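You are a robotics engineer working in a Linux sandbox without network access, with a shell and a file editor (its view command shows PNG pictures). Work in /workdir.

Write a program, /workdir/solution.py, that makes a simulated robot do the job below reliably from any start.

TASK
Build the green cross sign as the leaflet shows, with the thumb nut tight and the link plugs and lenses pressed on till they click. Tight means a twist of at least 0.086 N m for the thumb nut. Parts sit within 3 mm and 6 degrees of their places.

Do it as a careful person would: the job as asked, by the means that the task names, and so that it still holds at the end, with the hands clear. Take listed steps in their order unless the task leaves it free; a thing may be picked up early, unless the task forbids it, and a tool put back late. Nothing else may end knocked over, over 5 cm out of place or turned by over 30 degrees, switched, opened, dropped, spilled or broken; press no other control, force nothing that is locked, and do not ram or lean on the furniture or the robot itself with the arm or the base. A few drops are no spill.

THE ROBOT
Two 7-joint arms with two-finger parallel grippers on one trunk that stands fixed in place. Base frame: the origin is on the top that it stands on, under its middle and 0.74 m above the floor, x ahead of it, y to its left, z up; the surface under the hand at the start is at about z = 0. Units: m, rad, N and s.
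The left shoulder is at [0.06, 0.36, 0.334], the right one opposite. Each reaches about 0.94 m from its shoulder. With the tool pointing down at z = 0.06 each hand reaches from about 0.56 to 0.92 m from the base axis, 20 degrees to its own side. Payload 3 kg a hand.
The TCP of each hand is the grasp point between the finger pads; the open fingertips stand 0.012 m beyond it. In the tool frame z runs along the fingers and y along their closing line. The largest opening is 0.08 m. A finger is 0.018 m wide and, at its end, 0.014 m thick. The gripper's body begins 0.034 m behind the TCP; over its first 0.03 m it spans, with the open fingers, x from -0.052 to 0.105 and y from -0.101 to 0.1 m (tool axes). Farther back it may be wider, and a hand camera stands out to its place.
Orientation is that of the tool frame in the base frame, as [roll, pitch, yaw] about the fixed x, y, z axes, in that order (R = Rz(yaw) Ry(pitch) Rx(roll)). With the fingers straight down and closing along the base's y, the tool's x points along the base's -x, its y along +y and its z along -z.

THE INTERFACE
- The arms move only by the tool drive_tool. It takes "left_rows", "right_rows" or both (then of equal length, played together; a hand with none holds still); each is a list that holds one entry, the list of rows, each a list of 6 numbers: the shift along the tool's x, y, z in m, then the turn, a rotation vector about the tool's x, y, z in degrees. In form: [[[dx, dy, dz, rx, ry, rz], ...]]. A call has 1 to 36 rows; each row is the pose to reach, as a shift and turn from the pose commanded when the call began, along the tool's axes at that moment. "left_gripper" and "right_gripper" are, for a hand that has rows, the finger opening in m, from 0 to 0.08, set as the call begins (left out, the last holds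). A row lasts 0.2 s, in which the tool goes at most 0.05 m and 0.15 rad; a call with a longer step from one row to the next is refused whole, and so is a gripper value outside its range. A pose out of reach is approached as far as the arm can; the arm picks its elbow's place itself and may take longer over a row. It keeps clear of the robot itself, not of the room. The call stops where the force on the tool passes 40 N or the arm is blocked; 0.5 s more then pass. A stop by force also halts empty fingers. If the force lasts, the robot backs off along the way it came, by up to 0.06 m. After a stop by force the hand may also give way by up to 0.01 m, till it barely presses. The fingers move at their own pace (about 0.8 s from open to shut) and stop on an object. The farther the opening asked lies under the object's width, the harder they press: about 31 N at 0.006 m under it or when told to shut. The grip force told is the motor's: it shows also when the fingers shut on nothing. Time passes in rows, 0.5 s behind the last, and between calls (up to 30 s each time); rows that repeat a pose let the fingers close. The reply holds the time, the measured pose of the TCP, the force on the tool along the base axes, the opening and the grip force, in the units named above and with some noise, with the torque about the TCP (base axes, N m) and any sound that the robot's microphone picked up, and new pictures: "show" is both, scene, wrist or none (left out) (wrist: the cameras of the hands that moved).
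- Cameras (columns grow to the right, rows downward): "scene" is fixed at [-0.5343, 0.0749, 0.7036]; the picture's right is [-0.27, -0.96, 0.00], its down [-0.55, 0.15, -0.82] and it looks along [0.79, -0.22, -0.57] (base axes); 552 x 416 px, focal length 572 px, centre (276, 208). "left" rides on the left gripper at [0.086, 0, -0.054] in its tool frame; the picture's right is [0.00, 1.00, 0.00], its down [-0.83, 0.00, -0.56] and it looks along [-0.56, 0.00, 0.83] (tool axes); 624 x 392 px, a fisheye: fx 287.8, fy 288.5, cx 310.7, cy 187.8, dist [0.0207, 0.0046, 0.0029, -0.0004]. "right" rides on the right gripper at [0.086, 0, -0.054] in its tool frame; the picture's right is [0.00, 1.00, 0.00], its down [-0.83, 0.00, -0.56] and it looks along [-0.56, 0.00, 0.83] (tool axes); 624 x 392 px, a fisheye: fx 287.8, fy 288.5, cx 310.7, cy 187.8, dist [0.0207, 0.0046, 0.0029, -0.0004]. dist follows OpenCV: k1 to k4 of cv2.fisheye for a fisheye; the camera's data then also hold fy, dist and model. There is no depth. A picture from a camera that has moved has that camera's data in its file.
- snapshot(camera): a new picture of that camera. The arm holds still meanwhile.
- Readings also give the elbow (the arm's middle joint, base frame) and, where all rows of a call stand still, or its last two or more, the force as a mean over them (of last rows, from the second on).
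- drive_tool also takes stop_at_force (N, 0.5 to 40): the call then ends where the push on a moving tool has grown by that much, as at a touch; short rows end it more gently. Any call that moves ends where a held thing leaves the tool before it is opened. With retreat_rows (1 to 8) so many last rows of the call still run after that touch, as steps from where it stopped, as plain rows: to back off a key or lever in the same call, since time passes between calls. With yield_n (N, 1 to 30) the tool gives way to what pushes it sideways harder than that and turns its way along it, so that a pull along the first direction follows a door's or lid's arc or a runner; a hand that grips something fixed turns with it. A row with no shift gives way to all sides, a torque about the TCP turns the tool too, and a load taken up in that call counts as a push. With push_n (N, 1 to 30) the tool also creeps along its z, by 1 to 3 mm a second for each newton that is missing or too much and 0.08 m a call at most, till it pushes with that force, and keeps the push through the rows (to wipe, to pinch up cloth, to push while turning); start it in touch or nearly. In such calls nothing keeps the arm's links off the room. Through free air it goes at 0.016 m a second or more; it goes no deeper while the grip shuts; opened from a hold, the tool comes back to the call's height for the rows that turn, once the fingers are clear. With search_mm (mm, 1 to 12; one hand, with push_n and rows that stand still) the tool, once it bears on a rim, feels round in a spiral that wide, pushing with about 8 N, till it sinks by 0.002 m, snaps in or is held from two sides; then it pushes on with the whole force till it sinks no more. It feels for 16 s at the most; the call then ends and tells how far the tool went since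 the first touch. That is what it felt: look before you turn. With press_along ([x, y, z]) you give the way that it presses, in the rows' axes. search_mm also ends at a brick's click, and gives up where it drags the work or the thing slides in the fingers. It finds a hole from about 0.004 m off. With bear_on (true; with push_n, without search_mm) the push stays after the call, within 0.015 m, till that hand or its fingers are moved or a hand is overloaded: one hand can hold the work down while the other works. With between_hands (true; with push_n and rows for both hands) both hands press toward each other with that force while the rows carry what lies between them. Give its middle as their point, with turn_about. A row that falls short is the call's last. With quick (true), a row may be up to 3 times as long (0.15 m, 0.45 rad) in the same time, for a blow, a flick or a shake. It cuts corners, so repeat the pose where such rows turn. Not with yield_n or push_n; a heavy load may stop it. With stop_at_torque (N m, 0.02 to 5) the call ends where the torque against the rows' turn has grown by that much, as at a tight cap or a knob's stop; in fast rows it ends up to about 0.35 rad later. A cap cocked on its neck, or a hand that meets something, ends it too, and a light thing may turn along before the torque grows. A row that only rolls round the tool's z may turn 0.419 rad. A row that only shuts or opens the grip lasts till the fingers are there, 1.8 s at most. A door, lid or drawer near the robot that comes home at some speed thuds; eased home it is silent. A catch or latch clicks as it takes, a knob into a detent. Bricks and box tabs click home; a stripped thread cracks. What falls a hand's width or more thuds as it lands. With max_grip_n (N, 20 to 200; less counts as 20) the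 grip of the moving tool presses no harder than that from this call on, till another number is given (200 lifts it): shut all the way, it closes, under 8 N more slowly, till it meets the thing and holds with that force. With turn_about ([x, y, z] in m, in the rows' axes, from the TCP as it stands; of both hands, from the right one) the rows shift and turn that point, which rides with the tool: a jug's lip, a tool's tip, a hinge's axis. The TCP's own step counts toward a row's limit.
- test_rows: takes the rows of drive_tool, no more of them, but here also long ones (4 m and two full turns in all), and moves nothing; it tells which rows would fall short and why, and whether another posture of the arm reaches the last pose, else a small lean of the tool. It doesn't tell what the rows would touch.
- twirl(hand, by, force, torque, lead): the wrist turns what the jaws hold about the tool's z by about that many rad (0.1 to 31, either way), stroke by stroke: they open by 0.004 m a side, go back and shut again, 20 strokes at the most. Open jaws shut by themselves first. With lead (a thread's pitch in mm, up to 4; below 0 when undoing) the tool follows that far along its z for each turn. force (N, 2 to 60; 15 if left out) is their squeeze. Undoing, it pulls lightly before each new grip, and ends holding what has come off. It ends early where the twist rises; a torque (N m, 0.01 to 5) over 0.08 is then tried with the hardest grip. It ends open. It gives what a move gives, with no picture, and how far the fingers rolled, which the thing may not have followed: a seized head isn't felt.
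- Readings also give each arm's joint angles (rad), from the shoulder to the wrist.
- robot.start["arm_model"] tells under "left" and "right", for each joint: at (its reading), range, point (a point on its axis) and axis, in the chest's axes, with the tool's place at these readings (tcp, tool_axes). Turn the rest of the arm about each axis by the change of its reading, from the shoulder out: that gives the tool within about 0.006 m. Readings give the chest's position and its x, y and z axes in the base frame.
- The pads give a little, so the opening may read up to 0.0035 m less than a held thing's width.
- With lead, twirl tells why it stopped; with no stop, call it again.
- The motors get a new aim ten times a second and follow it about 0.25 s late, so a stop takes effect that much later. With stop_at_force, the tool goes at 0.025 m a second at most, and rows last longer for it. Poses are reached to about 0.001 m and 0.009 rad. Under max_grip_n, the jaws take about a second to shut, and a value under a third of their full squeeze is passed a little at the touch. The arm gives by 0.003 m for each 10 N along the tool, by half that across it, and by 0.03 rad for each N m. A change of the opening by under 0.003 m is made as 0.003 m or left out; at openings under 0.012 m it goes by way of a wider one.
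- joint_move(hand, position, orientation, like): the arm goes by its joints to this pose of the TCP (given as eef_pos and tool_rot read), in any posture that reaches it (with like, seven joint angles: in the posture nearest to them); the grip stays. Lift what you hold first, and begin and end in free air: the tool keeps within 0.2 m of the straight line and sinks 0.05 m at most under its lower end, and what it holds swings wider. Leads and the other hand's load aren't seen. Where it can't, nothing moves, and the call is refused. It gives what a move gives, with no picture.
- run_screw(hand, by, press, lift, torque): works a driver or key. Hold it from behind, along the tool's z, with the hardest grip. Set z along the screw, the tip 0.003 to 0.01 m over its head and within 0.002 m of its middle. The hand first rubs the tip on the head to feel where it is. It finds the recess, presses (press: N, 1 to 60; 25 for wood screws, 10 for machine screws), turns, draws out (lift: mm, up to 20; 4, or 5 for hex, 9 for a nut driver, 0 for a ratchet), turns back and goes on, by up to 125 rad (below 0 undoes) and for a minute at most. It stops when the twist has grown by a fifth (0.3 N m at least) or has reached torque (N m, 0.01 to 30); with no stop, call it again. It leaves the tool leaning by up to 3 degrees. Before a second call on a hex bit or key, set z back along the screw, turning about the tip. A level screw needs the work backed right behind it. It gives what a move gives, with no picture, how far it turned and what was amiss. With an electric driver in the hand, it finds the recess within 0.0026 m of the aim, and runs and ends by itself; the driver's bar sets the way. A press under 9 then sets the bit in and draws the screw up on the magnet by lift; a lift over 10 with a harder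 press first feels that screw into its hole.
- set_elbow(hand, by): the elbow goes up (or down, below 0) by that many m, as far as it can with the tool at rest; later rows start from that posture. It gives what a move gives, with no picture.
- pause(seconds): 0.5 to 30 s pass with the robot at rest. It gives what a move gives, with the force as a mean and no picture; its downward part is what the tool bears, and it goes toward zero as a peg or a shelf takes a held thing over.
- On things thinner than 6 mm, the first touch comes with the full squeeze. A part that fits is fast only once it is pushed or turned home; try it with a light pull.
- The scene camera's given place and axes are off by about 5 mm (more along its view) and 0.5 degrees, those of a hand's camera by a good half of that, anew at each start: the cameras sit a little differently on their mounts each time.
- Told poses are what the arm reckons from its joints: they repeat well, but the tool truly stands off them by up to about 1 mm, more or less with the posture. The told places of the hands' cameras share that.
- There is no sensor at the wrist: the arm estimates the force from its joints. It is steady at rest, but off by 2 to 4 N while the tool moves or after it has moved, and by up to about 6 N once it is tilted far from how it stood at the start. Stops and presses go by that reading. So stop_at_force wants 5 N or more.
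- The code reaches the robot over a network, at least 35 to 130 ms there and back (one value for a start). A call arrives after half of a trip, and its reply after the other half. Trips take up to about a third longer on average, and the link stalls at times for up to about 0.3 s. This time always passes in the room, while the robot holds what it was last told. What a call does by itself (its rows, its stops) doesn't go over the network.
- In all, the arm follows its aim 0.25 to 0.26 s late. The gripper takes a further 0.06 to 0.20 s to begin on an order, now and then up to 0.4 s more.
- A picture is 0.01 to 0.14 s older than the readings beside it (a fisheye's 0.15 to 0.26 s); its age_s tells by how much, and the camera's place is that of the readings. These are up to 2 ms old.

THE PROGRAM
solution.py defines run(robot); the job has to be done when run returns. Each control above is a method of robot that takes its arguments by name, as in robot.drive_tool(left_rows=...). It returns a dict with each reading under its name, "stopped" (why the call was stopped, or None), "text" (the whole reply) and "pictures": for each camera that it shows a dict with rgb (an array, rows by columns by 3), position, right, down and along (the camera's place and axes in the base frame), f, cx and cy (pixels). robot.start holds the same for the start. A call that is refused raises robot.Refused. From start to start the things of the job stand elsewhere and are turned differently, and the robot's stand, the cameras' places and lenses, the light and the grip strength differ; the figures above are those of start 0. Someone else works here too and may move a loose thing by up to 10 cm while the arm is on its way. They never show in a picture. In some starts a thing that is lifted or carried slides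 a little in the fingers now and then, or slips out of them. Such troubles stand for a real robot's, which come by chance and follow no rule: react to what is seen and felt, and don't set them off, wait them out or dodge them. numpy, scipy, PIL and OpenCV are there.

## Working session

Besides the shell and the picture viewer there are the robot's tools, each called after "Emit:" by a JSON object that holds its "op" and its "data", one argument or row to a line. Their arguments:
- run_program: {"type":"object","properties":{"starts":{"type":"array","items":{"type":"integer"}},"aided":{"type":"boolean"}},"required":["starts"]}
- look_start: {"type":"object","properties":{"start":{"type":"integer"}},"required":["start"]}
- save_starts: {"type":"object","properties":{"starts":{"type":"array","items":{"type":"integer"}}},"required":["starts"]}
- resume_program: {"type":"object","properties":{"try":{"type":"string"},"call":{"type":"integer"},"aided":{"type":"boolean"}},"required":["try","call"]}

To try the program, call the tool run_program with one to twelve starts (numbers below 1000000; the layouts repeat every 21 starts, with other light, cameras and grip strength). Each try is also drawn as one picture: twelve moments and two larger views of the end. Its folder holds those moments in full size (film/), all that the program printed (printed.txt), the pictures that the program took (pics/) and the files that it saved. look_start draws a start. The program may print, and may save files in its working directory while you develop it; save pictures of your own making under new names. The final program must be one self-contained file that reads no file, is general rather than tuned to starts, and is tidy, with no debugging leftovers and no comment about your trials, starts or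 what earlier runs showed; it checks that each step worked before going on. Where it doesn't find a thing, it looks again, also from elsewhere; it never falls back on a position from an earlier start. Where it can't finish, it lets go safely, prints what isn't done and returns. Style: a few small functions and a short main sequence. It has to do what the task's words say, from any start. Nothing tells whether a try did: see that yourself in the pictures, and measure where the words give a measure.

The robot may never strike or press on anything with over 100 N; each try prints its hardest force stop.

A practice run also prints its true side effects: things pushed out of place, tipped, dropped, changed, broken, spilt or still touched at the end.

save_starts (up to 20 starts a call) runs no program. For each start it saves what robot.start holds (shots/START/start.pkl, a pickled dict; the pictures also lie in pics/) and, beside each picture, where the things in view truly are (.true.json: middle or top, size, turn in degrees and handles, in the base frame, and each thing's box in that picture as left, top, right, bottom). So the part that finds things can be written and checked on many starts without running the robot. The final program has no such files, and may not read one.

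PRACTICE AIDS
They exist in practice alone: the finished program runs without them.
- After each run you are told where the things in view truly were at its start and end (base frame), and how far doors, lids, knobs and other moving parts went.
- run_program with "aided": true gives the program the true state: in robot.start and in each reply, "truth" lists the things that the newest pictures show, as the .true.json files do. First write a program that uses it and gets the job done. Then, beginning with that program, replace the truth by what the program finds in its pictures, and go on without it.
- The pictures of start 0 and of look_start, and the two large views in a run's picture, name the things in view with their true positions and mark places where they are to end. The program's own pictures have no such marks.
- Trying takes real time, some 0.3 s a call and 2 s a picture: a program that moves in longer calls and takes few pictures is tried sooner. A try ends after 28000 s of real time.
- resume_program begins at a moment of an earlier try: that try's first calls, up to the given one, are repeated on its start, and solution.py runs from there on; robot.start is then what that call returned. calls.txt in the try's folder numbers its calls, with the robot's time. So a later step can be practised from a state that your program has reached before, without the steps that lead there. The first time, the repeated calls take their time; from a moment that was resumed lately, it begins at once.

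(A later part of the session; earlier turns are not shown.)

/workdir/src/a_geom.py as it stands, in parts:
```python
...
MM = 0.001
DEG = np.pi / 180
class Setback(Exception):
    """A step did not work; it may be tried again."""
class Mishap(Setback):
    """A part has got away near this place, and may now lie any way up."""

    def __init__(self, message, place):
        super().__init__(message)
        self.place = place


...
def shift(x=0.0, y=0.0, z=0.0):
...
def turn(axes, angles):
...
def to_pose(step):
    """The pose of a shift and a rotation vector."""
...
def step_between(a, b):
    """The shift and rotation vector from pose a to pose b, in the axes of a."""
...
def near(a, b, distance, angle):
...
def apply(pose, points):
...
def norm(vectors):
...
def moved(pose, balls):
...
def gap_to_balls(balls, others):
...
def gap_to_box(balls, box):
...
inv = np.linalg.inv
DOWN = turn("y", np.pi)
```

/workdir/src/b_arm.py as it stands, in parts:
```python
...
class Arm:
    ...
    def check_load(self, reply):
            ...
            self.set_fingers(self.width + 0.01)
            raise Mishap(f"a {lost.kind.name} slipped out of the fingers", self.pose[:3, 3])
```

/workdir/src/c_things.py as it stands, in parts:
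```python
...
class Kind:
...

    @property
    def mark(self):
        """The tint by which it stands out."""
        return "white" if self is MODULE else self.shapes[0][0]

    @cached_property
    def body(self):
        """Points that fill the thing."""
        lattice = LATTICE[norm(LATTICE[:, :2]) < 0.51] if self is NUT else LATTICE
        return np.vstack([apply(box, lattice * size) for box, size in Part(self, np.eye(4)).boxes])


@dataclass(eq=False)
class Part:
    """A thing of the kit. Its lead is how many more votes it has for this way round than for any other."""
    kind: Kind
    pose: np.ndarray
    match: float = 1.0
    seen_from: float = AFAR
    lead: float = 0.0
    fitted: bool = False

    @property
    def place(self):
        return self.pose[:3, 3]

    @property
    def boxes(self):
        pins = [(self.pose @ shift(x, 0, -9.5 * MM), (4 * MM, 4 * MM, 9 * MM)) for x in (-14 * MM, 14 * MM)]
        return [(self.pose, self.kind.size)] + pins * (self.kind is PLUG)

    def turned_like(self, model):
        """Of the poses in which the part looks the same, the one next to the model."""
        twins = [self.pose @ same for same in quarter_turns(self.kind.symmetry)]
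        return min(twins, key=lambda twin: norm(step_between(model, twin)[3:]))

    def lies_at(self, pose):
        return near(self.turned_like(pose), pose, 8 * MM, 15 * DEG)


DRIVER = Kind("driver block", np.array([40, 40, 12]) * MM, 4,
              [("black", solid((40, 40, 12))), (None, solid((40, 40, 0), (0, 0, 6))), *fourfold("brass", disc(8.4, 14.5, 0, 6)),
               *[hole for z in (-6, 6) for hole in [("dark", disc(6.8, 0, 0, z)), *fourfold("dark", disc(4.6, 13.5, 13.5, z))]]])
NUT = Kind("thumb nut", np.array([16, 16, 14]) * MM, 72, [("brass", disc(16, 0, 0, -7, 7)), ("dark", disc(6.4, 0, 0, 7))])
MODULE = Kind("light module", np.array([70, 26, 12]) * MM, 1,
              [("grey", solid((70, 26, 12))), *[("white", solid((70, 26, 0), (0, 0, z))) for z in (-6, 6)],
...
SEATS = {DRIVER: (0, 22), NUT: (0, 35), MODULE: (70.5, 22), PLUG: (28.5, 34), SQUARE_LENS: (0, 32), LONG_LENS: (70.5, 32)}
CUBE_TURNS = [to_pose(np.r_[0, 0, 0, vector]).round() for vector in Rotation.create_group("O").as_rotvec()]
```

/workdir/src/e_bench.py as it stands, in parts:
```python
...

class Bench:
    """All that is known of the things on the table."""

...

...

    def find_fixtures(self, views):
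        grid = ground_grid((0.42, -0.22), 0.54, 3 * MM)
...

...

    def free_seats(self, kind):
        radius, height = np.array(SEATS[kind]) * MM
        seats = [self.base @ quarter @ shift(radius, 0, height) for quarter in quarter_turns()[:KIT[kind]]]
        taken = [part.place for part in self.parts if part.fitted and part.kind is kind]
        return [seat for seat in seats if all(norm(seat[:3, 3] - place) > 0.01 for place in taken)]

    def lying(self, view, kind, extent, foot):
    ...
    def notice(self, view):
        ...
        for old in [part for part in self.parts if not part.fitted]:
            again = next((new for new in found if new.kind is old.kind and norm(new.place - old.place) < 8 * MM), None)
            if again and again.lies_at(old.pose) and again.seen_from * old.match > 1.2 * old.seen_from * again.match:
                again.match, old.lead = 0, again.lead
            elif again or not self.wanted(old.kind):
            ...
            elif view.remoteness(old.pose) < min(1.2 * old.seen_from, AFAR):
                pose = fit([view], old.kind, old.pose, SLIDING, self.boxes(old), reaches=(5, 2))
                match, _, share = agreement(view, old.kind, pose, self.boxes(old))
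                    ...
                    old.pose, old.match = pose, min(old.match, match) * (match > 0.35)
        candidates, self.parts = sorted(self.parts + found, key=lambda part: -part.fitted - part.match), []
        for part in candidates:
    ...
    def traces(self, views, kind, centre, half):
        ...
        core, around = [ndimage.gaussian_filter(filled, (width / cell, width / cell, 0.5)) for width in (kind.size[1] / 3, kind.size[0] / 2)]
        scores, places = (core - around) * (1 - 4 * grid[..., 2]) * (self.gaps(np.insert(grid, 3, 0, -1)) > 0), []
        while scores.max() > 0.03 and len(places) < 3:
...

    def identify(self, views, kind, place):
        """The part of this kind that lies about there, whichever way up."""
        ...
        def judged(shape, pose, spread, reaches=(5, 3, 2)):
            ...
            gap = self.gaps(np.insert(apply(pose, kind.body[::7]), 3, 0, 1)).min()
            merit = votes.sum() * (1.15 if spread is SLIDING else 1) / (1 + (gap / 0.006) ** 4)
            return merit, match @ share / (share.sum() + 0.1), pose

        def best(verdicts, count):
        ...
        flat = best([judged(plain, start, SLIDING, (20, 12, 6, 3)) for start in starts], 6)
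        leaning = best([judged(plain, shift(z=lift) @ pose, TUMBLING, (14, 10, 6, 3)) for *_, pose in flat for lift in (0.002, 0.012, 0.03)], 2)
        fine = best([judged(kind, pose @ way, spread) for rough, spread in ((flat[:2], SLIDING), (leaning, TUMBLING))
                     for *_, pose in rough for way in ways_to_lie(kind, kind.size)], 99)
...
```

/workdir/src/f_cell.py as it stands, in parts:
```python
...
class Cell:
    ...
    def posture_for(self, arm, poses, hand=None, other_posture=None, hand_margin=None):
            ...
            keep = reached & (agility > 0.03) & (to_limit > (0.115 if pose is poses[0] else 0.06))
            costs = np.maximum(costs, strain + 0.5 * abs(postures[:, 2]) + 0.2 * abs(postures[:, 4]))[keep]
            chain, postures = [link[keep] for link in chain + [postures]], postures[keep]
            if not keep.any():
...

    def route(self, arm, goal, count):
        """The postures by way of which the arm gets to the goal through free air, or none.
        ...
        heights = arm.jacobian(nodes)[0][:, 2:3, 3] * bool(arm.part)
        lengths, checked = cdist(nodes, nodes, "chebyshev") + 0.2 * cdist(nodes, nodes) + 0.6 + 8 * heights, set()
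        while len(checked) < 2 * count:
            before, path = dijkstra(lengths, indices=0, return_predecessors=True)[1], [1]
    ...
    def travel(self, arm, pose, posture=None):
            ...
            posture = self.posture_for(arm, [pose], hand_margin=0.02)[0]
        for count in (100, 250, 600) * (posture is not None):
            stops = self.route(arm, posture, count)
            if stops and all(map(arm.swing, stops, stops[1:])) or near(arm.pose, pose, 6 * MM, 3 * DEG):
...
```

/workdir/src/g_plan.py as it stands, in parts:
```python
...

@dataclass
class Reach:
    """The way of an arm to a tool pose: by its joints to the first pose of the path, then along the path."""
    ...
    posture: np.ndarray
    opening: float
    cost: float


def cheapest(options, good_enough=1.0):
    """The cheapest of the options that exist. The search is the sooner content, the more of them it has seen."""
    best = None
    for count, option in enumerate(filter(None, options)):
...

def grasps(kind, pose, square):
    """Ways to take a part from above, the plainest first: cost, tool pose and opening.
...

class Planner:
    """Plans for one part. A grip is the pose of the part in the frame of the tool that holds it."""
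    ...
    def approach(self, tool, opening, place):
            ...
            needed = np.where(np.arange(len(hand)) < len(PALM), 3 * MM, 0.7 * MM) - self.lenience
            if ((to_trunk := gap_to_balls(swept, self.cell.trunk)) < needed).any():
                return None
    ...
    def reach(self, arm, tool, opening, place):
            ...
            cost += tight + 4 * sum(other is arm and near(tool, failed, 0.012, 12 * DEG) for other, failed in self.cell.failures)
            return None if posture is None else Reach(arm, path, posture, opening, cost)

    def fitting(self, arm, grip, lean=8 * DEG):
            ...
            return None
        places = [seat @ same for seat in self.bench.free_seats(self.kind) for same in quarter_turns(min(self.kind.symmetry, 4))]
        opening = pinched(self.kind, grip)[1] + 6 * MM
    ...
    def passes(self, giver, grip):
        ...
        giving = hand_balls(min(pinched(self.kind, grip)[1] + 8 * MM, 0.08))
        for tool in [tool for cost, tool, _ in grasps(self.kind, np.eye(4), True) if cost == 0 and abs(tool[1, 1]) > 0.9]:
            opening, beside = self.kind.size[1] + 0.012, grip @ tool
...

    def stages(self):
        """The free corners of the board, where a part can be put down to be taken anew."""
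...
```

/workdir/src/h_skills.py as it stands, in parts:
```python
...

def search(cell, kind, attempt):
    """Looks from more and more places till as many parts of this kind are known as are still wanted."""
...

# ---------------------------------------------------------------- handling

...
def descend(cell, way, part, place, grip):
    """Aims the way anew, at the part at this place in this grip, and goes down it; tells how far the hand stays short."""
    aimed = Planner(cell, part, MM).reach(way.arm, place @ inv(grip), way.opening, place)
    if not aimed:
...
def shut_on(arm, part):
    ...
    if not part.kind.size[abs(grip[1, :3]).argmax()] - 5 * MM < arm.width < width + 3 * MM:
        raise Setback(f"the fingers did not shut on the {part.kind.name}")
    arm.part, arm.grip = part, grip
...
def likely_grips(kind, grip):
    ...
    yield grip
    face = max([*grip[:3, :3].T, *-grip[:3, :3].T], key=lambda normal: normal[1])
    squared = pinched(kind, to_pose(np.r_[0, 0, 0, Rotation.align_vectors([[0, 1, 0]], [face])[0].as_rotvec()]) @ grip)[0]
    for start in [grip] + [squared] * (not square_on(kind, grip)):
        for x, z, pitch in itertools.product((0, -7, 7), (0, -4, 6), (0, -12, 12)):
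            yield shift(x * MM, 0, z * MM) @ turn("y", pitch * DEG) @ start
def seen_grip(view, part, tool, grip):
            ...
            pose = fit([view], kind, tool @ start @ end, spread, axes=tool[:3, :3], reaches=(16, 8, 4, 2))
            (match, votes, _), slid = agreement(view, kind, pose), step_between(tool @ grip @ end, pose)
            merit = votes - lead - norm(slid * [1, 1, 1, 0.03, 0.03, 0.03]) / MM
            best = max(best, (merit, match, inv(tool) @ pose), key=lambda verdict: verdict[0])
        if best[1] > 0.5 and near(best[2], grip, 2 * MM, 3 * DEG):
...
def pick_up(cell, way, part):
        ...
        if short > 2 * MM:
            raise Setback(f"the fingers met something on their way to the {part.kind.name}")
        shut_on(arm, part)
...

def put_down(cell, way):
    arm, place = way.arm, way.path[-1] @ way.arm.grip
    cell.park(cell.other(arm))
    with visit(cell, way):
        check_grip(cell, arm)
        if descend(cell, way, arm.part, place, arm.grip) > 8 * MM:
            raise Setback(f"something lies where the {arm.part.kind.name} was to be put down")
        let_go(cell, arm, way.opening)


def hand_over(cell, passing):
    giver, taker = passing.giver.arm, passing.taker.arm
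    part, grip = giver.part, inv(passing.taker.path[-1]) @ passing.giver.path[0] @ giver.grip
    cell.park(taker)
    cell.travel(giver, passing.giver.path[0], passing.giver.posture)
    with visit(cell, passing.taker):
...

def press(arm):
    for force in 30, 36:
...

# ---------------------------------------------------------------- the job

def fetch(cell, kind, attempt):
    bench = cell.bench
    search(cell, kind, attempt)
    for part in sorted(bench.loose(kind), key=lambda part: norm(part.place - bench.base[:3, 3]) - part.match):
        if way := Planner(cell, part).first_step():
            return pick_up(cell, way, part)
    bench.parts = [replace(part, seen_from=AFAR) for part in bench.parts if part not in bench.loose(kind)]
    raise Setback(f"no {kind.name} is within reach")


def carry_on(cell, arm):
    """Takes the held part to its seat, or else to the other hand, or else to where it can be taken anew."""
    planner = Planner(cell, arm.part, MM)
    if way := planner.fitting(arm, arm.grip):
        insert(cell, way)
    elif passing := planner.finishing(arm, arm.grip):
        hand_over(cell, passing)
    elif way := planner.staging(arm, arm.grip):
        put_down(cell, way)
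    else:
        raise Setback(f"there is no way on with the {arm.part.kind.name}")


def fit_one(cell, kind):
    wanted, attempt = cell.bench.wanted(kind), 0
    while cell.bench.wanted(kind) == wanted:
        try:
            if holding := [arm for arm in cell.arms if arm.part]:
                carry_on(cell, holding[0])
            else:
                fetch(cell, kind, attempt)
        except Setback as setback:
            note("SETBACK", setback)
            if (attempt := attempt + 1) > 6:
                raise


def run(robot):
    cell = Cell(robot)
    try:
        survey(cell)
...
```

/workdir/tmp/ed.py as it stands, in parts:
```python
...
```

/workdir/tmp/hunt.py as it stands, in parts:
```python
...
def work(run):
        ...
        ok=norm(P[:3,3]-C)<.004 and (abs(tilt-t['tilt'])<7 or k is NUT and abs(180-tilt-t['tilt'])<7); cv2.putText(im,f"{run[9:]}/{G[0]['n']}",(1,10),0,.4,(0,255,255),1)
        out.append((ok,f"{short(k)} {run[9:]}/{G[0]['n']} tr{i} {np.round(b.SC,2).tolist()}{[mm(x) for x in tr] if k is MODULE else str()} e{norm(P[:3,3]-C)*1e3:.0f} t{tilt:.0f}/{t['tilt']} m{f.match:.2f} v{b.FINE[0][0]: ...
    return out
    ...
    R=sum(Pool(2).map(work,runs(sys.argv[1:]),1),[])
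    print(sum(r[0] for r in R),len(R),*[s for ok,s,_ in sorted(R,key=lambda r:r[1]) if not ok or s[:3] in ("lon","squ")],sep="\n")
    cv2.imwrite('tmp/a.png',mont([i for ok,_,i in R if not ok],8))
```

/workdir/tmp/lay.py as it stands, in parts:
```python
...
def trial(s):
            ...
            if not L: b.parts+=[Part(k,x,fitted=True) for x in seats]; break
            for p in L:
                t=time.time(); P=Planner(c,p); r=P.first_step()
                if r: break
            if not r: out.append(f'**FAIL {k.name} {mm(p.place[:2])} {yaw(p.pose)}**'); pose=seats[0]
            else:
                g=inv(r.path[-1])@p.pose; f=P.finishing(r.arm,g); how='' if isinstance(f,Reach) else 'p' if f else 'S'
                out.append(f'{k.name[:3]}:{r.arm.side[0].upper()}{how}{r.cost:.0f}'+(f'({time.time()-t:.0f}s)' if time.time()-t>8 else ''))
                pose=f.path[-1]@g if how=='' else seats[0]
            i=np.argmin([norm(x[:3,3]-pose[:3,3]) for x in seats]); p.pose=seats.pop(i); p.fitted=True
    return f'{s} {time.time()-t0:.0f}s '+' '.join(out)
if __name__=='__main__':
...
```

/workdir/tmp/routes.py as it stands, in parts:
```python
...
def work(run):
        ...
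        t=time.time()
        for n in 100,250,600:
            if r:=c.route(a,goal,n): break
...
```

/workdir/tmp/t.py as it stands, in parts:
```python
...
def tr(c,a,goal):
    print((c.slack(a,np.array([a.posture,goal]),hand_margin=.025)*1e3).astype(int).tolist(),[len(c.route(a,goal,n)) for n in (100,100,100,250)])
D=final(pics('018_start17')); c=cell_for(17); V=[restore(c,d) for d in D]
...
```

```bash
cd /workdir/tmp && cat > e.py <<'E'
from ed import ed
ed('f_cell.py','def route(self, arm, goal, count):','def route(self, arm, goal, count, longest_leg):',
'''        lengths, checked = cdist(nodes, nodes, "chebyshev") + 0.2 * cdist(nodes, nodes) + 0.6 + 8 * heights, set()
        while len(checked) < 2 * count:''','''        spans, checked = cdist(nodes, nodes), set()
        lengths = (spans + 0.8 + 10 * heights) * (spans < longest_leg)
        while len(checked) < count:''',
'for count in (100, 250, 600) * (posture is not None):','for effort in ((100, 99), (250, 2.2), (600, 1.4)) * (posture is not None):',
'self.route(arm, posture, count)','self.route(arm, posture, *effort)')
ed('h_skills.py','''            (match, votes, _), slid = agreement(view, kind, pose), step_between(tool @ grip @ end, pose)
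            merit = votes - lead - norm(slid * [1, 1, 1, 0.03, 0.03, 0.03]) / MM
''','''            match, votes, _ = agreement(view, kind, pose)
            slid_mm = norm(step_between(tool @ grip @ end, pose) / [MM, MM, MM, 2 * DEG, 2 * DEG, 2 * DEG])
            merit = votes - lead - slid_mm * (1 + 0.025 * abs(votes))
''')
E
python3 e.py; cd ..; sed -i 's/c.route(a,goal,n)) for n in (100,100,100,250)/c.route(a,goal,*n)) for n in ((100,99),(250,2.2),(250,2.2),(600,1.4))/' tmp/t.py; sed -i 's/for n in 100,250,600/for n,l in (100,99),(250,2.2),(600,1.4)/; s/goal,n)/goal,n,l)/' tmp/routes.py; time OMP_NUM_THREADS=1 python3 tmp/t.py | grep '^\[\['
```

```text
[[454, 152, 535, 198, 405, 533, 14, 59, 290], [21, 6, 2, 165, 142, 285, 87, 220, 22]] [3, 3, 3, 4]
[[152, 67, 366, 48, 117, 501, 82, 549, 23], [164, 175, 379, 80, 158, 143, 244, 570, 60]] [0, 6, 6, 9]
[[348, 188, 468, 160, 122, 598, 164, 617, 24], [264, 258, 403, 163, 165, 101, 202, 571, 21]] [0, 5, 5, 6]
real	0m39.259s
user	0m38.019s
sys	0m0.937s
```

```bash
cd /workdir/tmp && cat > e.py <<'E'
from ed import ed
ed('f_cell.py','''            costs = np.maximum(costs, strain + 0.5 * abs(postures[:, 2]) + 0.2 * abs(postures[:, 4]))[keep]
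''','''            strain += 0.5 * abs(postures[:, 2]) + 0.2 * abs(postures[:, 4])
            costs = np.maximum(costs, strain + 0.3 * bool(arm.part) * norm((postures - arm.posture)[:, 2:5]))[keep]
''')
ed('e_bench.py','/ (1 + (gap / 0.006) ** 4)','/ (1 + min(1, (gap / 0.008) ** 2))',
'''        leaning = best([judged(plain, shift(z=lift) @ pose, TUMBLING, (14, 10, 6, 3)) for *_, pose in flat for lift in (0.002, 0.012, 0.03)], 2)
''','''        starts = [shift(z=lift) @ pose for *_, pose in flat for lift in (0.002, 0.012, 0.03)]
        starts += [to_pose(np.r_[place, vector]) for vector in Rotation.random(30, 0).as_rotvec()]
        leaning = best([judged(plain, start, TUMBLING, (24, 16, 10, 6, 3)) for start in starts], 4)
        leaning = best([judged(plain, pose, TUMBLING, (14, 10, 6, 3)) for *_, pose in leaning], 2)
''')
E
python3 e.py; cd ..; sed -i 's/ or s\[:3\] in ("lon","squ")//; s/{\[mm(x) for x in tr\] if k is MODULE else str()}//' tmp/hunt.py; time OMP_NUM_THREADS=1 python3 tmp/hunt.py 017
```

```text
28
31
dri 9/56 tr0 [0.19, 0.03, 0.03] e0 t0/180 m0.60 v179/160 4s BAD
plug 8/360 tr0 [0.13] e4 t125/144 m0.70 v46/32 5s BAD
plug 9/276 tr0 [0.52] e5 t70/0 m0.75 v68/54 4s BAD
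real	1m58.263s
user	3m16.695s
sys	0m1.523s
```

View /workdir/tmp/a.png

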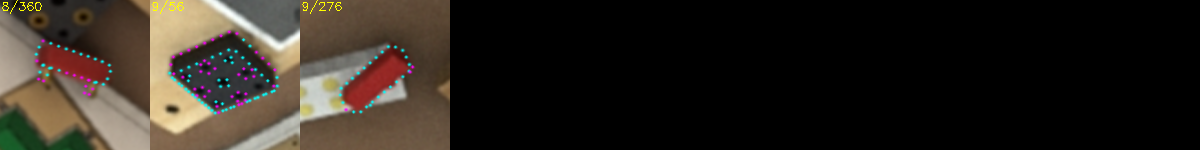

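```bash
cd /workdir/tmp && cat > e.py <<'E'
from ed import ed
ed('c_things.py',
('              [("black", solid((40, 40, 12)))','NUT = '),'''              [("black", solid((40, 40, 12))), *fourfold("brass", disc(8.4, 14.5, 0, 6)),
               *[shape for z in (-6, 6) for shape in [(None, solid((40, 40, 0), (0, 0, z))), ("dark", disc(6.8, 0, 0, z)),
                                                      *fourfold("dark", disc(4.6, 13.5, 13.5, z))]]])
''',
'72, [("brass", disc(16, 0, 0, -7, 7)), ("dark", disc(6.4, 0, 0, 7))])','72,\n           [("brass", disc(16, 0, 0, -7, 7)), *[("dark", disc(6.4, 0, 0, z)) for z in (-7, 7)]])',
'''    fitted: bool = False
''','''    tumbled: bool = False
    fitted: bool = False
    misfits: int = 0
''',
'''    @property
    def boxes(self):''','''    @property
    def credit(self):
        return 2 * self.fitted + self.tumbled + self.match

    @property
    def boxes(self):''',
'CUBE_TURNS =','''FLIPS_FROM_END_SIDE_BACK = {DRIVER: (1, 1, 2), NUT: (1, 1, 2), MODULE: (2, 1, 2), PLUG: (1, 0, 1),
                            SQUARE_LENS: (1, 1, 2), LONG_LENS: (1, 2, 2)}
CUBE_TURNS =''')
ed('e_bench.py',
'''class Bench:''','''def flips_left(kind, pose):
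    """How often a part that lies like this has to be tipped over before it can be taken for fitting."""
    return FLIPS_FROM_END_SIDE_BACK[kind][abs(pose[2, :3]).argmax()] * bool(pose[2, 2] < abs(pose[2, :2]).max())


def squared(pose, direction):
    """The pose turned about its middle till one of its faces looks in that direction."""
    face = max([*pose[:3, :3].T, *-pose[:3, :3].T], key=lambda normal: normal @ direction)
    return to_pose(np.r_[pose[:3, 3], Rotation.align_vectors([direction], [face])[0].as_rotvec()]) @ shift(*-pose[:3, 3]) @ pose


class Bench:''',
'''        return [seat for seat in seats if all(norm(seat[:3, 3] - place) > 0.01 for place in taken)]
''','''        taken += [point for part in self.parts if part.tumbled and not part.fitted for point in apply(part.pose, part.kind.body)]
        return [seat for seat in seats if all(gap_to_box(np.insert(np.reshape(taken, (-1, 3)), 3, 0, 1), (seat, kind.size)) > 0)]
''',
'def free_seats(self, kind):','def free_seats(self, newcomer):',
'''        radius, height = np.array(SEATS[kind]) * MM''','''        radius, height = np.array(SEATS[kind := newcomer.kind]) * MM''',
'for part in self.parts if part.tumbled and not part.fitted for point','for part in self.loose(kind) if part is not newcomer for point',
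'''if new.kind is old.kind and norm(new.place - old.place) < 8 * MM), None)
''','''if new.kind is old.kind and norm(new.place - old.place) < 8 * MM), None)
            again = not old.tumbled and again
''',
'self.boxes(old), reaches=(5, 2))','self.boxes(old), reaches=(10, 5, 2))',
'key=lambda part: -part.fitted - part.match)','key=lambda part: -part.credit)',
("        scores, places = (core - around)","    def identify"),'''        scores = (core - around) * (1 - 4 * grid[..., 2])
        points, scores, places = grid[scores > 0.03], scores[scores > 0.03], []
        scores *= self.gaps(np.insert(points, 3, 0, 1)) > 0 if len(points) else 0
        while scores.any() and len(places) < 3:
            places.append(points[scores.argmax()])
            scores[norm((points - places[-1])[:, :2]) < 0.02 + kind.size[0] / 2] = 0
        return places

''',
'            return merit, match @ share / (share.sum() + 0.1), pose\n','            return merit, match @ share / (share.sum() + 0.1), spread, pose\n',
("        fine = best(",None),'''        fine = best([judged(kind, pose @ way, spread) for *_, spread, pose in flat[:2] + leaning
                     for way in ways_to_lie(kind, kind.size)], None)
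        votes, match, spread, pose = fine[0]
        if kind is NUT:
            pose = max((pose @ end @ same for end in (DOWN, np.eye(4)) for same in quarter_turns(72)), key=lambda twin: twin[2, 0] + twin[2, 2])
        part = Part(kind, pose, match * (votes > 0), tumbled=spread is TUMBLING or flips_left(kind, pose) > 0)
        part.lead = votes - max([0] + [others for others, *_, pose in fine if not part.lies_at(pose)])
        return part
''')
ed('g_plan.py',
("def grasps(","class Planner"),'''def manners(tilts, rolls=(0,), skews=(0,), ends=(0,), sweeps=(0,)):
    """Manners to grasp with their costs, the plainest first.

    The hand leans about its closing line (tilt) or across it (roll) or is skewed, all in degrees; it goes a share of
    the way to an end of the part; or it stands aside, so that one finger sweeps the part in.
    """
    return sorted((abs(tilt) / 20 + abs(roll) / 6 + abs(skew) / 8 + 0.6 * bool(end) + 3 * abs(sweep) + risk,
                   tilt, roll, skew, end, sweep, spare)
                  for tilt, roll, skew, end, sweep in itertools.product(tilts, rolls, skews, ends, sweeps)
                  for spare, risk in ((14 * MM, 0), (5 * MM, 1))[bool(sweep):])


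TO_FIT = manners((0, -20))
TO_TIP = manners((42, 50, 57, -26, -40), ends=(0, 0.4, -0.4, 1, -1))
TO_FREE = manners((0, 20, -20, -26, 32, 42, 50, 57), (0, 14, -14, 25, -25), (0, 11, -11, 22, -22),
                  (0, 0.4, -0.4, 1, -1), (0, 0.5, -0.5, 1, -1))


def grasps(kind, pose, choice):
    """Ways to take a part from above in the manners of that choice: cost, tool pose and opening."""
    standing_nut = kind is NUT and abs(pose[2, 2]) > 0.8
    ways = [way for way in CUBE_TURNS if (pose @ way)[2, 2] > 0.57]
    ways = [ways[0] @ way for way in quarter_turns(24)] if standing_nut else ways
    for (cost, tilt, roll, skew, end, sweep, spare), way in itertools.product(choice, ways):
        length, width, height = kind.size if standing_nut else abs(way[:3, :3].T) @ kind.size
        in_notch = kind is SQUARE_LENS and way[2, 2] < 0 and abs(end) < 1
        if width > 0.072 or in_notch or roll and height < 0.02 or skew and standing_nut:
            continue
        hand, along = turn("yxz", np.array([tilt, roll, skew]) * DEG) @ DOWN, end * max(length / 2 - 0.01, 5 * MM)
        tips = apply(hand, solid((18, width / MM, 0), (0, 0, 12)))[:, 2].reshape(2, 2).min(0)
        on_rim = kind is SQUARE_LENS or kind is LONG_LENS and way[2, 1]
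        depth = (8 if tilt > 50 and height < 0.02 else 11 if roll or on_rim else 18) * MM
        z = max(1.5 * MM - height / 2 - tips.min(), height / 2 - depth - tips.max())
        if height / 2 - z - tips.max() > 4 * MM and abs(along) + width / 2 * abs(np.sin(skew * DEG)) < length / 2 + 4 * MM:
            grip, width = pinched(kind, inv(way @ shift(along - 4 * MM * hand[0, 2], -4 * MM * hand[1, 2], z) @ hand))
            opening = min(width + spare, 0.08)
            aside = sweep * (0.08 - opening) / 2
            yield cost, pose @ inv(grip) @ shift(y=aside), opening + 2 * abs(aside)


''',
'''            if ((to_trunk := gap_to_balls(swept, self.cell.trunk)) < needed).any():''','''            if ((to_trunk := gap_to_balls(swept, self.cell.trunk) + 2 * self.lenience) < needed).any():''',
'self.bench.free_seats(self.kind)','self.bench.free_seats(self.part)',
'grasps(self.kind, np.eye(4), True)','grasps(self.kind, np.eye(4), TO_FIT)',
("    def stages(self)","@dataclass\nclass Pass"),'''    @cached_property
    def stages(self):
        """Roomy places on the corners of the board and round it, where the part can be put down, with their costs."""
        spots = [(0.088, 0.088, 6 * MM)] + [(0.215, side, -6 * MM) for side in (0, -0.08, 0.08)]
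        stages = [self.bench.base @ quarter @ shift(*spot) for spot in spots for quarter in quarter_turns()]
        balls = np.array([[*stage[:3, 3], norm(self.kind.size) / 2] for stage in stages])
        room = np.min([gap_to_box(balls, box) for box in self.bench.boxes(self.part)[1:]], 0)
        costs = np.maximum(0, 2.5 - room / 0.01) + (balls[:, 2] < 6 * MM)
        return [(stages[i], costs[i]) for i in np.argsort(costs)[:6] if room[i] > 3 * MM]

    def finishing(self, arm, grip):
        return self.recall(self.fitting, arm, grip) or cheapest(self.passes(arm, grip), 2)

    def lyings(self, grip, flips):
        """How the part can be set on the ground from this grip so that it needs that many more flips, with the costs.

        It may be let go leaning a little, and then rocks flat.
        """
        faces = {tuple(way[2, :3]): way for way in CUBE_TURNS if flips_left(self.kind, way) == flips}
        for lean, way in itertools.product((0, 7, -7, 14, -14), faces.values()):
            turned = way @ inv(grip) @ turn("y", lean * DEG) @ grip
            lying = resting(self.kind, shift(*-turned[:3, 3]) @ turned)
            tool, needs_lean = lying @ inv(grip), -0.9 < (way @ inv(grip))[2, 2]
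            palm = moved(tool, PALM)
            if (palm[:, 2] - palm[:, 3]).min() > -8 * MM and (needs_lean or not lean) and tool[2, 2] <= (way @ inv(grip))[2, 2] + 1e-6:
                yield lying, abs(lean) / 7

    def laying(self, arm, grip, flips):
        """The way to put the part down so that it needs that many more flips and can be taken on, or None."""
        def options():
            for (lying, cost), eighth, (stage, tight) in itertools.product(self.lyings(grip, flips), quarter_turns(8), self.stages):
                opening = min(pinched(self.kind, grip)[1] + 0.01 + 0.03 * abs((lying @ inv(grip))[2, 1]), 0.08)
                place = stage @ eighth @ lying
                yield followed_by(self.recall(self.reach, arm, place @ inv(grip), opening, place),
                                  lambda: self.recall(self.taking, self.bench.settled(self.kind, place)), cost + tight)

        return cheapest(options(), 4 + 3 * flips)

    def picking(self, place, choice, then, *aims):
        """The way to take the part from that place such that the next step is possible, or None."""
        return cheapest((followed_by(self.recall(self.reach, arm, tool, opening, place),
                                     lambda: self.recall(then, arm, pinched(self.kind, inv(tool) @ place)[0], *aims), cost)
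                         for cost, tool, opening in grasps(self.kind, place, choice) for arm in self.cell.arms),
                        2 if choice is TO_FIT else 5)

    def taking(self, place):
        """The way to take the part from that place to fit it, or else to tip it over, or None."""
        flips = flips_left(self.kind, place)
        return self.picking(place, TO_FIT, self.finishing) or flips and self.picking(place, TO_TIP, self.laying, flips - 1)

    def freeing(self, place):
        """The way to take the part from that place to where there is more room, or None."""
        return self.picking(place, TO_FREE, self.laying, flips_left(self.kind, place))


''')
ed('e_bench.py','''    def find_fixtures''','''    def settled(self, kind, pose):
        """The pose in which a part comes to rest that is let go like this."""
        way = squared(shift(*-pose[:3, 3]) @ pose, (0, 0, 1))
        return shift(*pose[:2, 3], self.floor(pose[None, :3, 3])[0]) @ resting(kind, way)

    def find_fixtures''')
ed('h_skills.py',
("def search(","# ---------------------------------------------------------------- handling"),'''def track_down(cell, kind, views, centre, half):
    """Looks closely at the traces that the views show of a part which may lie any way up, till it is found."""
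    for place in cell.bench.traces(views, kind, centre, half) if views else []:
        close_views = views if half < 0.3 and norm((place - centre)[:2]) < 0.06 else circle(cell, place)
        if close_views and (part := cell.bench.identify(close_views, kind, place)).match > 0.42:
            note("found", kind.name, part.place, part.pose[2, :3], part.match, part.lead, part.tumbled)
            cell.bench.parts.append(part)
            return


def search(cell, kind, attempt):
    """Looks from more and more places till as many parts of this kind are known as are still wanted."""
    busy, views = [arm for arm in cell.arms if not cell.parked(arm)], []
    sights = itertools.chain(*[look_from(cell, arm, [shift(z=0.25 - arm.aim[2, 3]) @ arm.aim]) for arm in busy],
                             overview(cell, (0.25, 0.33)[attempt % 2], (0, 30, -30)[attempt % 3]))
    while len(cell.bench.loose(kind)) < cell.bench.wanted(kind):
        if not (view := next(sights, None)):
            return track_down(cell, kind, views, cell.bench.base[:3, 3], 0.42)
        cell.bench.notice(view)
        views.append(view)


''',
'''    aimed = Planner(cell, part, MM).reach(''','''    aimed = Planner(cell, part, way.lenience + MM).reach(''',
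'''        raise Setback(f"the fingers did not shut on the {part.kind.name}")''','''        raise Mishap(f"the fingers did not shut on the {part.kind.name}", part.kind, part.place)''',
("    face = max([*grip","        for x, z, pitch"),'''    for start in [grip] + [pinched(kind, squared(grip, (0, 1, 0)))[0]] * (not square_on(kind, grip)):
''',
'''raise Setback(f"the fingers met something on their way to the {part.kind.name}")''','''raise Mishap(f"the fingers met something on their way to the {part.kind.name}", part.kind, part.place)''',
("def put_down","def hand_over"),'''def put_down(cell, way):
    arm, part, place = way.arm, way.arm.part, way.path[-1] @ way.arm.grip
    cell.park(cell.other(arm))
    with visit(cell, way):
        check_grip(cell, arm)
        short = descend(cell, way, part, place, arm.grip)
        note("laid", short, flips_left(part.kind, place))
        let_go(cell, arm, way.opening)
        part.pose, part.tumbled = cell.bench.settled(part.kind, place), flips_left(part.kind, place) > 0
    if part.misfits:
        cell.bench.parts.remove(part)
        raise Mishap(f"the {part.kind.name} did not sit in the hand as it seemed to", part.kind, part.place)


''',
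("def press(arm)","# ---------------------------------------------------------------- the job"),'''def press(arm, force):
    lower(arm, shift(z=-0.028) @ arm.aim, 0.8 * MM, force)


def press_from_above(arm, kind, seat):
    """Presses on the part with the shut fingertips, here and there along it, till it clicks."""
    above = shift(*seat[:3, 3] - arm.aim[:3, 3] + [0, 0, kind.size[2] / 2 + 0.022]) @ arm.aim
    arm.move(shift(z=above[2, 3] - arm.aim[2, 3]) @ arm.aim, 0.01)
    arm.set_fingers(0)
    for outward in 0.25, -0.25, 0, 0.35:
        arm.move(start := shift(*seat[:3, 0] * outward * kind.size[0]) @ above, 0.01)
        press(arm, 32)
        arm.move(start, 0.01)
        note("pressed", outward, arm.clicked)
        if arm.clicked:
            break


def sits_right(cell, view, part, seat):
    boxes = cell.bench.boxes(part)
    poses = [fit([view], part.kind, seat @ way, (3, 3, 0.5, 0.5, 0.5, 3), boxes) for way in ways_to_lie(part.kind, part.kind.size)]
    (match, *_), seen = max(((agreement(view, part.kind, pose, boxes), pose) for pose in poses), key=lambda verdict: verdict[0][1])
    note("seated", step_between(seat, Part(part.kind, seen).turned_like(seat)), (match, 0))
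    return match > 0.35 and near(Part(part.kind, seen).turned_like(seat), seat, 3 * MM, 5 * DEG)


def insert(cell, way):
    arm, part, kind, place = way.arm, way.arm.part, way.arm.part.kind, way.path[-1] @ way.arm.grip
    seat = min(cell.bench.free_seats(part), key=lambda seat: norm((seat - place)[:3, 3]))

    def height():
        return (arm.pose @ arm.grip)[2, 3] - seat[2, 3]

    cell.park(cell.other(arm))
    part.misfits += 1
    with visit(cell, way):
        check_grip(cell, arm)
        arm.clicked = False
        short = descend(cell, way, part, place, arm.grip)
        note("short", short)
        if short > 2.5 * MM:
            arm.drive([arm.aim] * 3, push_n=12, search_mm=1 + 2 * part.misfits)
            note("searched", step_between(way.path[-1], arm.pose))
        if height() > {NUT: 8, PLUG: 6}.get(kind, 4) * MM and not arm.clicked:
            raise Setback(f"the {kind.name} did not go into its seat")
        if kind in CLICKING:
            press(arm, 30)
        tight = kind is NUT and tighten(arm) and height() < 3 * MM
        note("home", step_between(place, arm.pose @ arm.grip))
        let_go(cell, arm, way.opening)
        if kind in CLICKING and not arm.clicked:
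            press_from_above(arm, kind, seat)
        part.fitted = tight or arm.clicked
    if not (sits_right(cell, look(cell, arm), part, seat) and kind in (DRIVER, MODULE, PLUG) or part.fitted):
        cell.bench.parts.remove(part)
        raise Mishap(f"the {kind.name} does not sit right", kind, seat[:3, 3])
    if kind is PLUG and not arm.clicked:
        print("A link plug is pressed home, but its click was not heard.")
    part.pose, part.fitted = seat, True


''',
("def fetch(",None),'''def fetch(cell, kind, attempt):
    """Picks up a part of this kind, first one that lies on the sign; failing that, one that is in the way."""
    search(cell, kind, attempt)
    bench, lenience = cell.bench, min(attempt // 2, 2) * MM
    parts = sorted(bench.loose(kind), key=lambda part: -part.credit)[:bench.wanted(kind)]
    parts.sort(key=lambda part: norm(part.place - bench.base[:3, 3]) - part.match)
    on_board = [part for part in parts if bench.floor(part.place[None])[0]]
    neighbours = [other for other in bench.parts if not other.fitted and other.kind is not kind
                  and any(gap_to_box(np.r_[part.place, kind.size[0] / 2][None], other.boxes[0]) < 0.02 * attempt for part in parts)]
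    steps = [*itertools.product((on_board, parts), (Planner.taking, Planner.freeing)), (neighbours * (attempt > 1), Planner.freeing)]
    for choice, step in steps:
        if way := cheapest((step(Planner(cell, part, lenience), part.pose) for part in choice), 3):
            return pick_up(cell, way, way.part)
    bench.parts = [replace(part, seen_from=AFAR) for part in bench.parts if part not in parts]
    raise Setback(f"no {kind.name} is within reach")


def lay_aside(cell, arm, lenience):
    planner = Planner(cell, arm.part, lenience)
    if not (way := next(filter(None, (planner.laying(arm, arm.grip, flips) for flips in range(3))), None)):
        raise Setback(f"there is no place for the {arm.part.kind.name}")
    put_down(cell, way)


def carry_on(cell, arm, kind, attempt):
    """Takes the held part to its seat, or else to the other hand, or else to where it can be taken anew."""
    due = arm.part.kind is kind and arm.part.misfits < 2
    if way := due and Planner(cell, arm.part, MM).finishing(arm, arm.grip):
        (hand_over if isinstance(way, Pass) else insert)(cell, way)
    else:
        lay_aside(cell, arm, min(1 + attempt // 3, 3) * MM)


def fit_one(cell, kind):
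    wanted, attempt, mishap = cell.bench.wanted(kind), 0, None
    for _ in range(40):
        try:
            if lost := mishap:
                mishap = None
                track_down(cell, lost.kind, circle(cell, lost.place), lost.place, 0.25)
            elif holding := [arm for arm in cell.arms if arm.part]:
                carry_on(cell, holding[0], kind, attempt)
            else:
                fetch(cell, kind, attempt)
        except (Setback, cell.robot.Refused) as setback:
            note("SETBACK", setback)
            mishap = setback if isinstance(setback, Mishap) else None
            if (attempt := attempt + 1) > 11:
                raise Setback(setback) from None
        if cell.bench.wanted(kind) < wanted:
            return
    raise Setback(f"the {kind.name} could not be brought to its seat")


def withdraw(cell):
    """Puts down what the hands still hold and takes them clear."""
    for arm in sorted(cell.arms, key=lambda arm: not arm.part) * 2:
        with suppress(Setback, cell.robot.Refused):
            if arm.part:
                lay_aside(cell, arm, 3 * MM)
            cell.park(arm)


def run(robot):
    cell = Cell(robot)
    try:
        survey(cell)
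        for kind, count in KIT.items():
            for _ in range(count):
                fit_one(cell, kind)
    except Setback as setback:
        missing = ", ".join(f"{kind.name} ({count})" for kind in KIT if (count := cell.bench.wanted(kind)))
        print(f"Stopped because {setback}. Not fitted: {missing}.")
    withdraw(cell)
''')
ed('a_geom.py','message, place):','message, kind, place):','self.place = place','self.kind, self.place = kind, place')
ed('b_arm.py','of the fingers", self.pose[:3, 3])','of the fingers", lost.kind, self.pose[:3, 3])')
ed('c_things.py','SEATS =','CLICKING = PLUG, SQUARE_LENS, LONG_LENS\nSEATS =')
ed('g_plan.py','''    opening: float
    cost: float


def cheapest''','''    opening: float
    cost: float
    part: Part = None
    lenience: float = 0.0


def cheapest''','Reach(arm, path, posture, opening, cost)','Reach(arm, path, posture, opening, cost, self.part, self.lenience)')
E
python3 e.py; cd ..; python3 - <<'E'
import re
s=open('/workdir/tmp/lay.py').read()
s=s.replace('''            for p in L:
                t=time.time(); P=Planner(c,p); r=P.first_step()
                if r: break
''','''            t=time.time()
            for len_,step in itertools.product((0,MM,2*MM),(Planner.taking,Planner.freeing)):
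                if r:=cheapest((step(Planner(c,p,len_),p.pose) for p in L),3): break
            p=r.part if r else L[0]; P=Planner(c,p,MM)
''').replace("{how}{r.cost:.0f}'","{how}{r.cost:.0f}'+'!'*round(len_/MM)").replace("return f'{s} {time.time()-t0:.0f}s '+' '.join(out)","return f'{s} {time.time()-t0:.0f}s '+' '.join(o for o in out if 'S' in o or '!' in o or '*' in o or '(' in o)")
open('/workdir/tmp/lay.py','w').write(s)
E
sh mk.sh; time OMP_NUM_THREADS=1 python3 tmp/lay.py
```

```text
1589 solution.py
0 17s lig:LS5 lin:LS2 lin:LS3 lin:LS5 squ:LS3 lon:RS3 lon:RS7
1 14s lig:RS3 lin:RS3 lin:LS7 lon:RS7
2 10s dri:LS4 lig:LS1 lig:LS3 lig:RS4 lin:LS3 lin:RS2 lon:RS3 lon:LS4 lon:RS5
3 20s dri:RS5 lin:RS3 lin:LS4 lin:RS5 lon:RS3 lon:RS8
4 23s lig:LS4 lig:LS4 lin:RS3 lin:LS3 lon:RS2 lon:RS9(9s)
5 11s thu:LS5 lig:LS3 lig:LS4 lon:RS4 lon:RS5
6 21s thu:RS9 lin:LS3 lin:RS4 lin:LS4 lin:LS4 lon:LS4
7 15s lin:LS3 lin:LS3 lin:LS6 squ:LS3 lon:RS4
8 18s dri:LS5 lig:LS2 lin:LS2 lin:RS4 lin:RS4 lin:LS4 squ:LS4 lon:RS5
9 13s dri:LS4 lig:LS7 lin:LS3 lin:LS3 lin:RS3 lin:RS3 squ:LS5 lon:RS2 lon:RS6
10 20s thu:LS11!!(10s) lig:LS2 lin:RS3 lin:RS5 lon:RS3 lon:RS4 lon:RS5
11 15s thu:LS2 lig:LS2 lin:LS2 lin:LS3 lin:LS4 lon:RS2 lon:LS4 lon:RS5
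12 13s thu:RS4 lig:LS4 lin:RS2 lin:RS5 lon:RS5
13 25s lig:LS3 lig:LS4 lin:LS2 lin:LS3 lin:LS5 squ:RS3 lon:RS3 lon:RS9(11s)
14 54s lig:LS3 lin:RS2(11s) lin:LS7 lin:LS8 lon:RS3 lon:RS5(15s) lon:RS11(13s)
15 15s dri:LS3 lig:LS2 lig:LS6 lin:LS6 lon:RS5 lon:LS6
16 16s dri:LS6 thu:LS3 lig:RS5 lin:RS4 lin:RS6 lon:RS7
17 13s lig:LS1 lig:RS1 lin:LS3 lin:RS3 lin:LS5 squ:LS3 lon:RS5
18 10s lig:LS1 lig:LS2 lin:LS2 lin:LS5 squ:RS6 lon:RS3 lon:RS4 lon:RS5
19 12s dri:LS5 lig:LS2 lig:LS3 lin:LS2 lin:RS2 squ:LS4 lon:RS4
real	3m3.703s
user	5m55.392s
sys	0m0.477s
```

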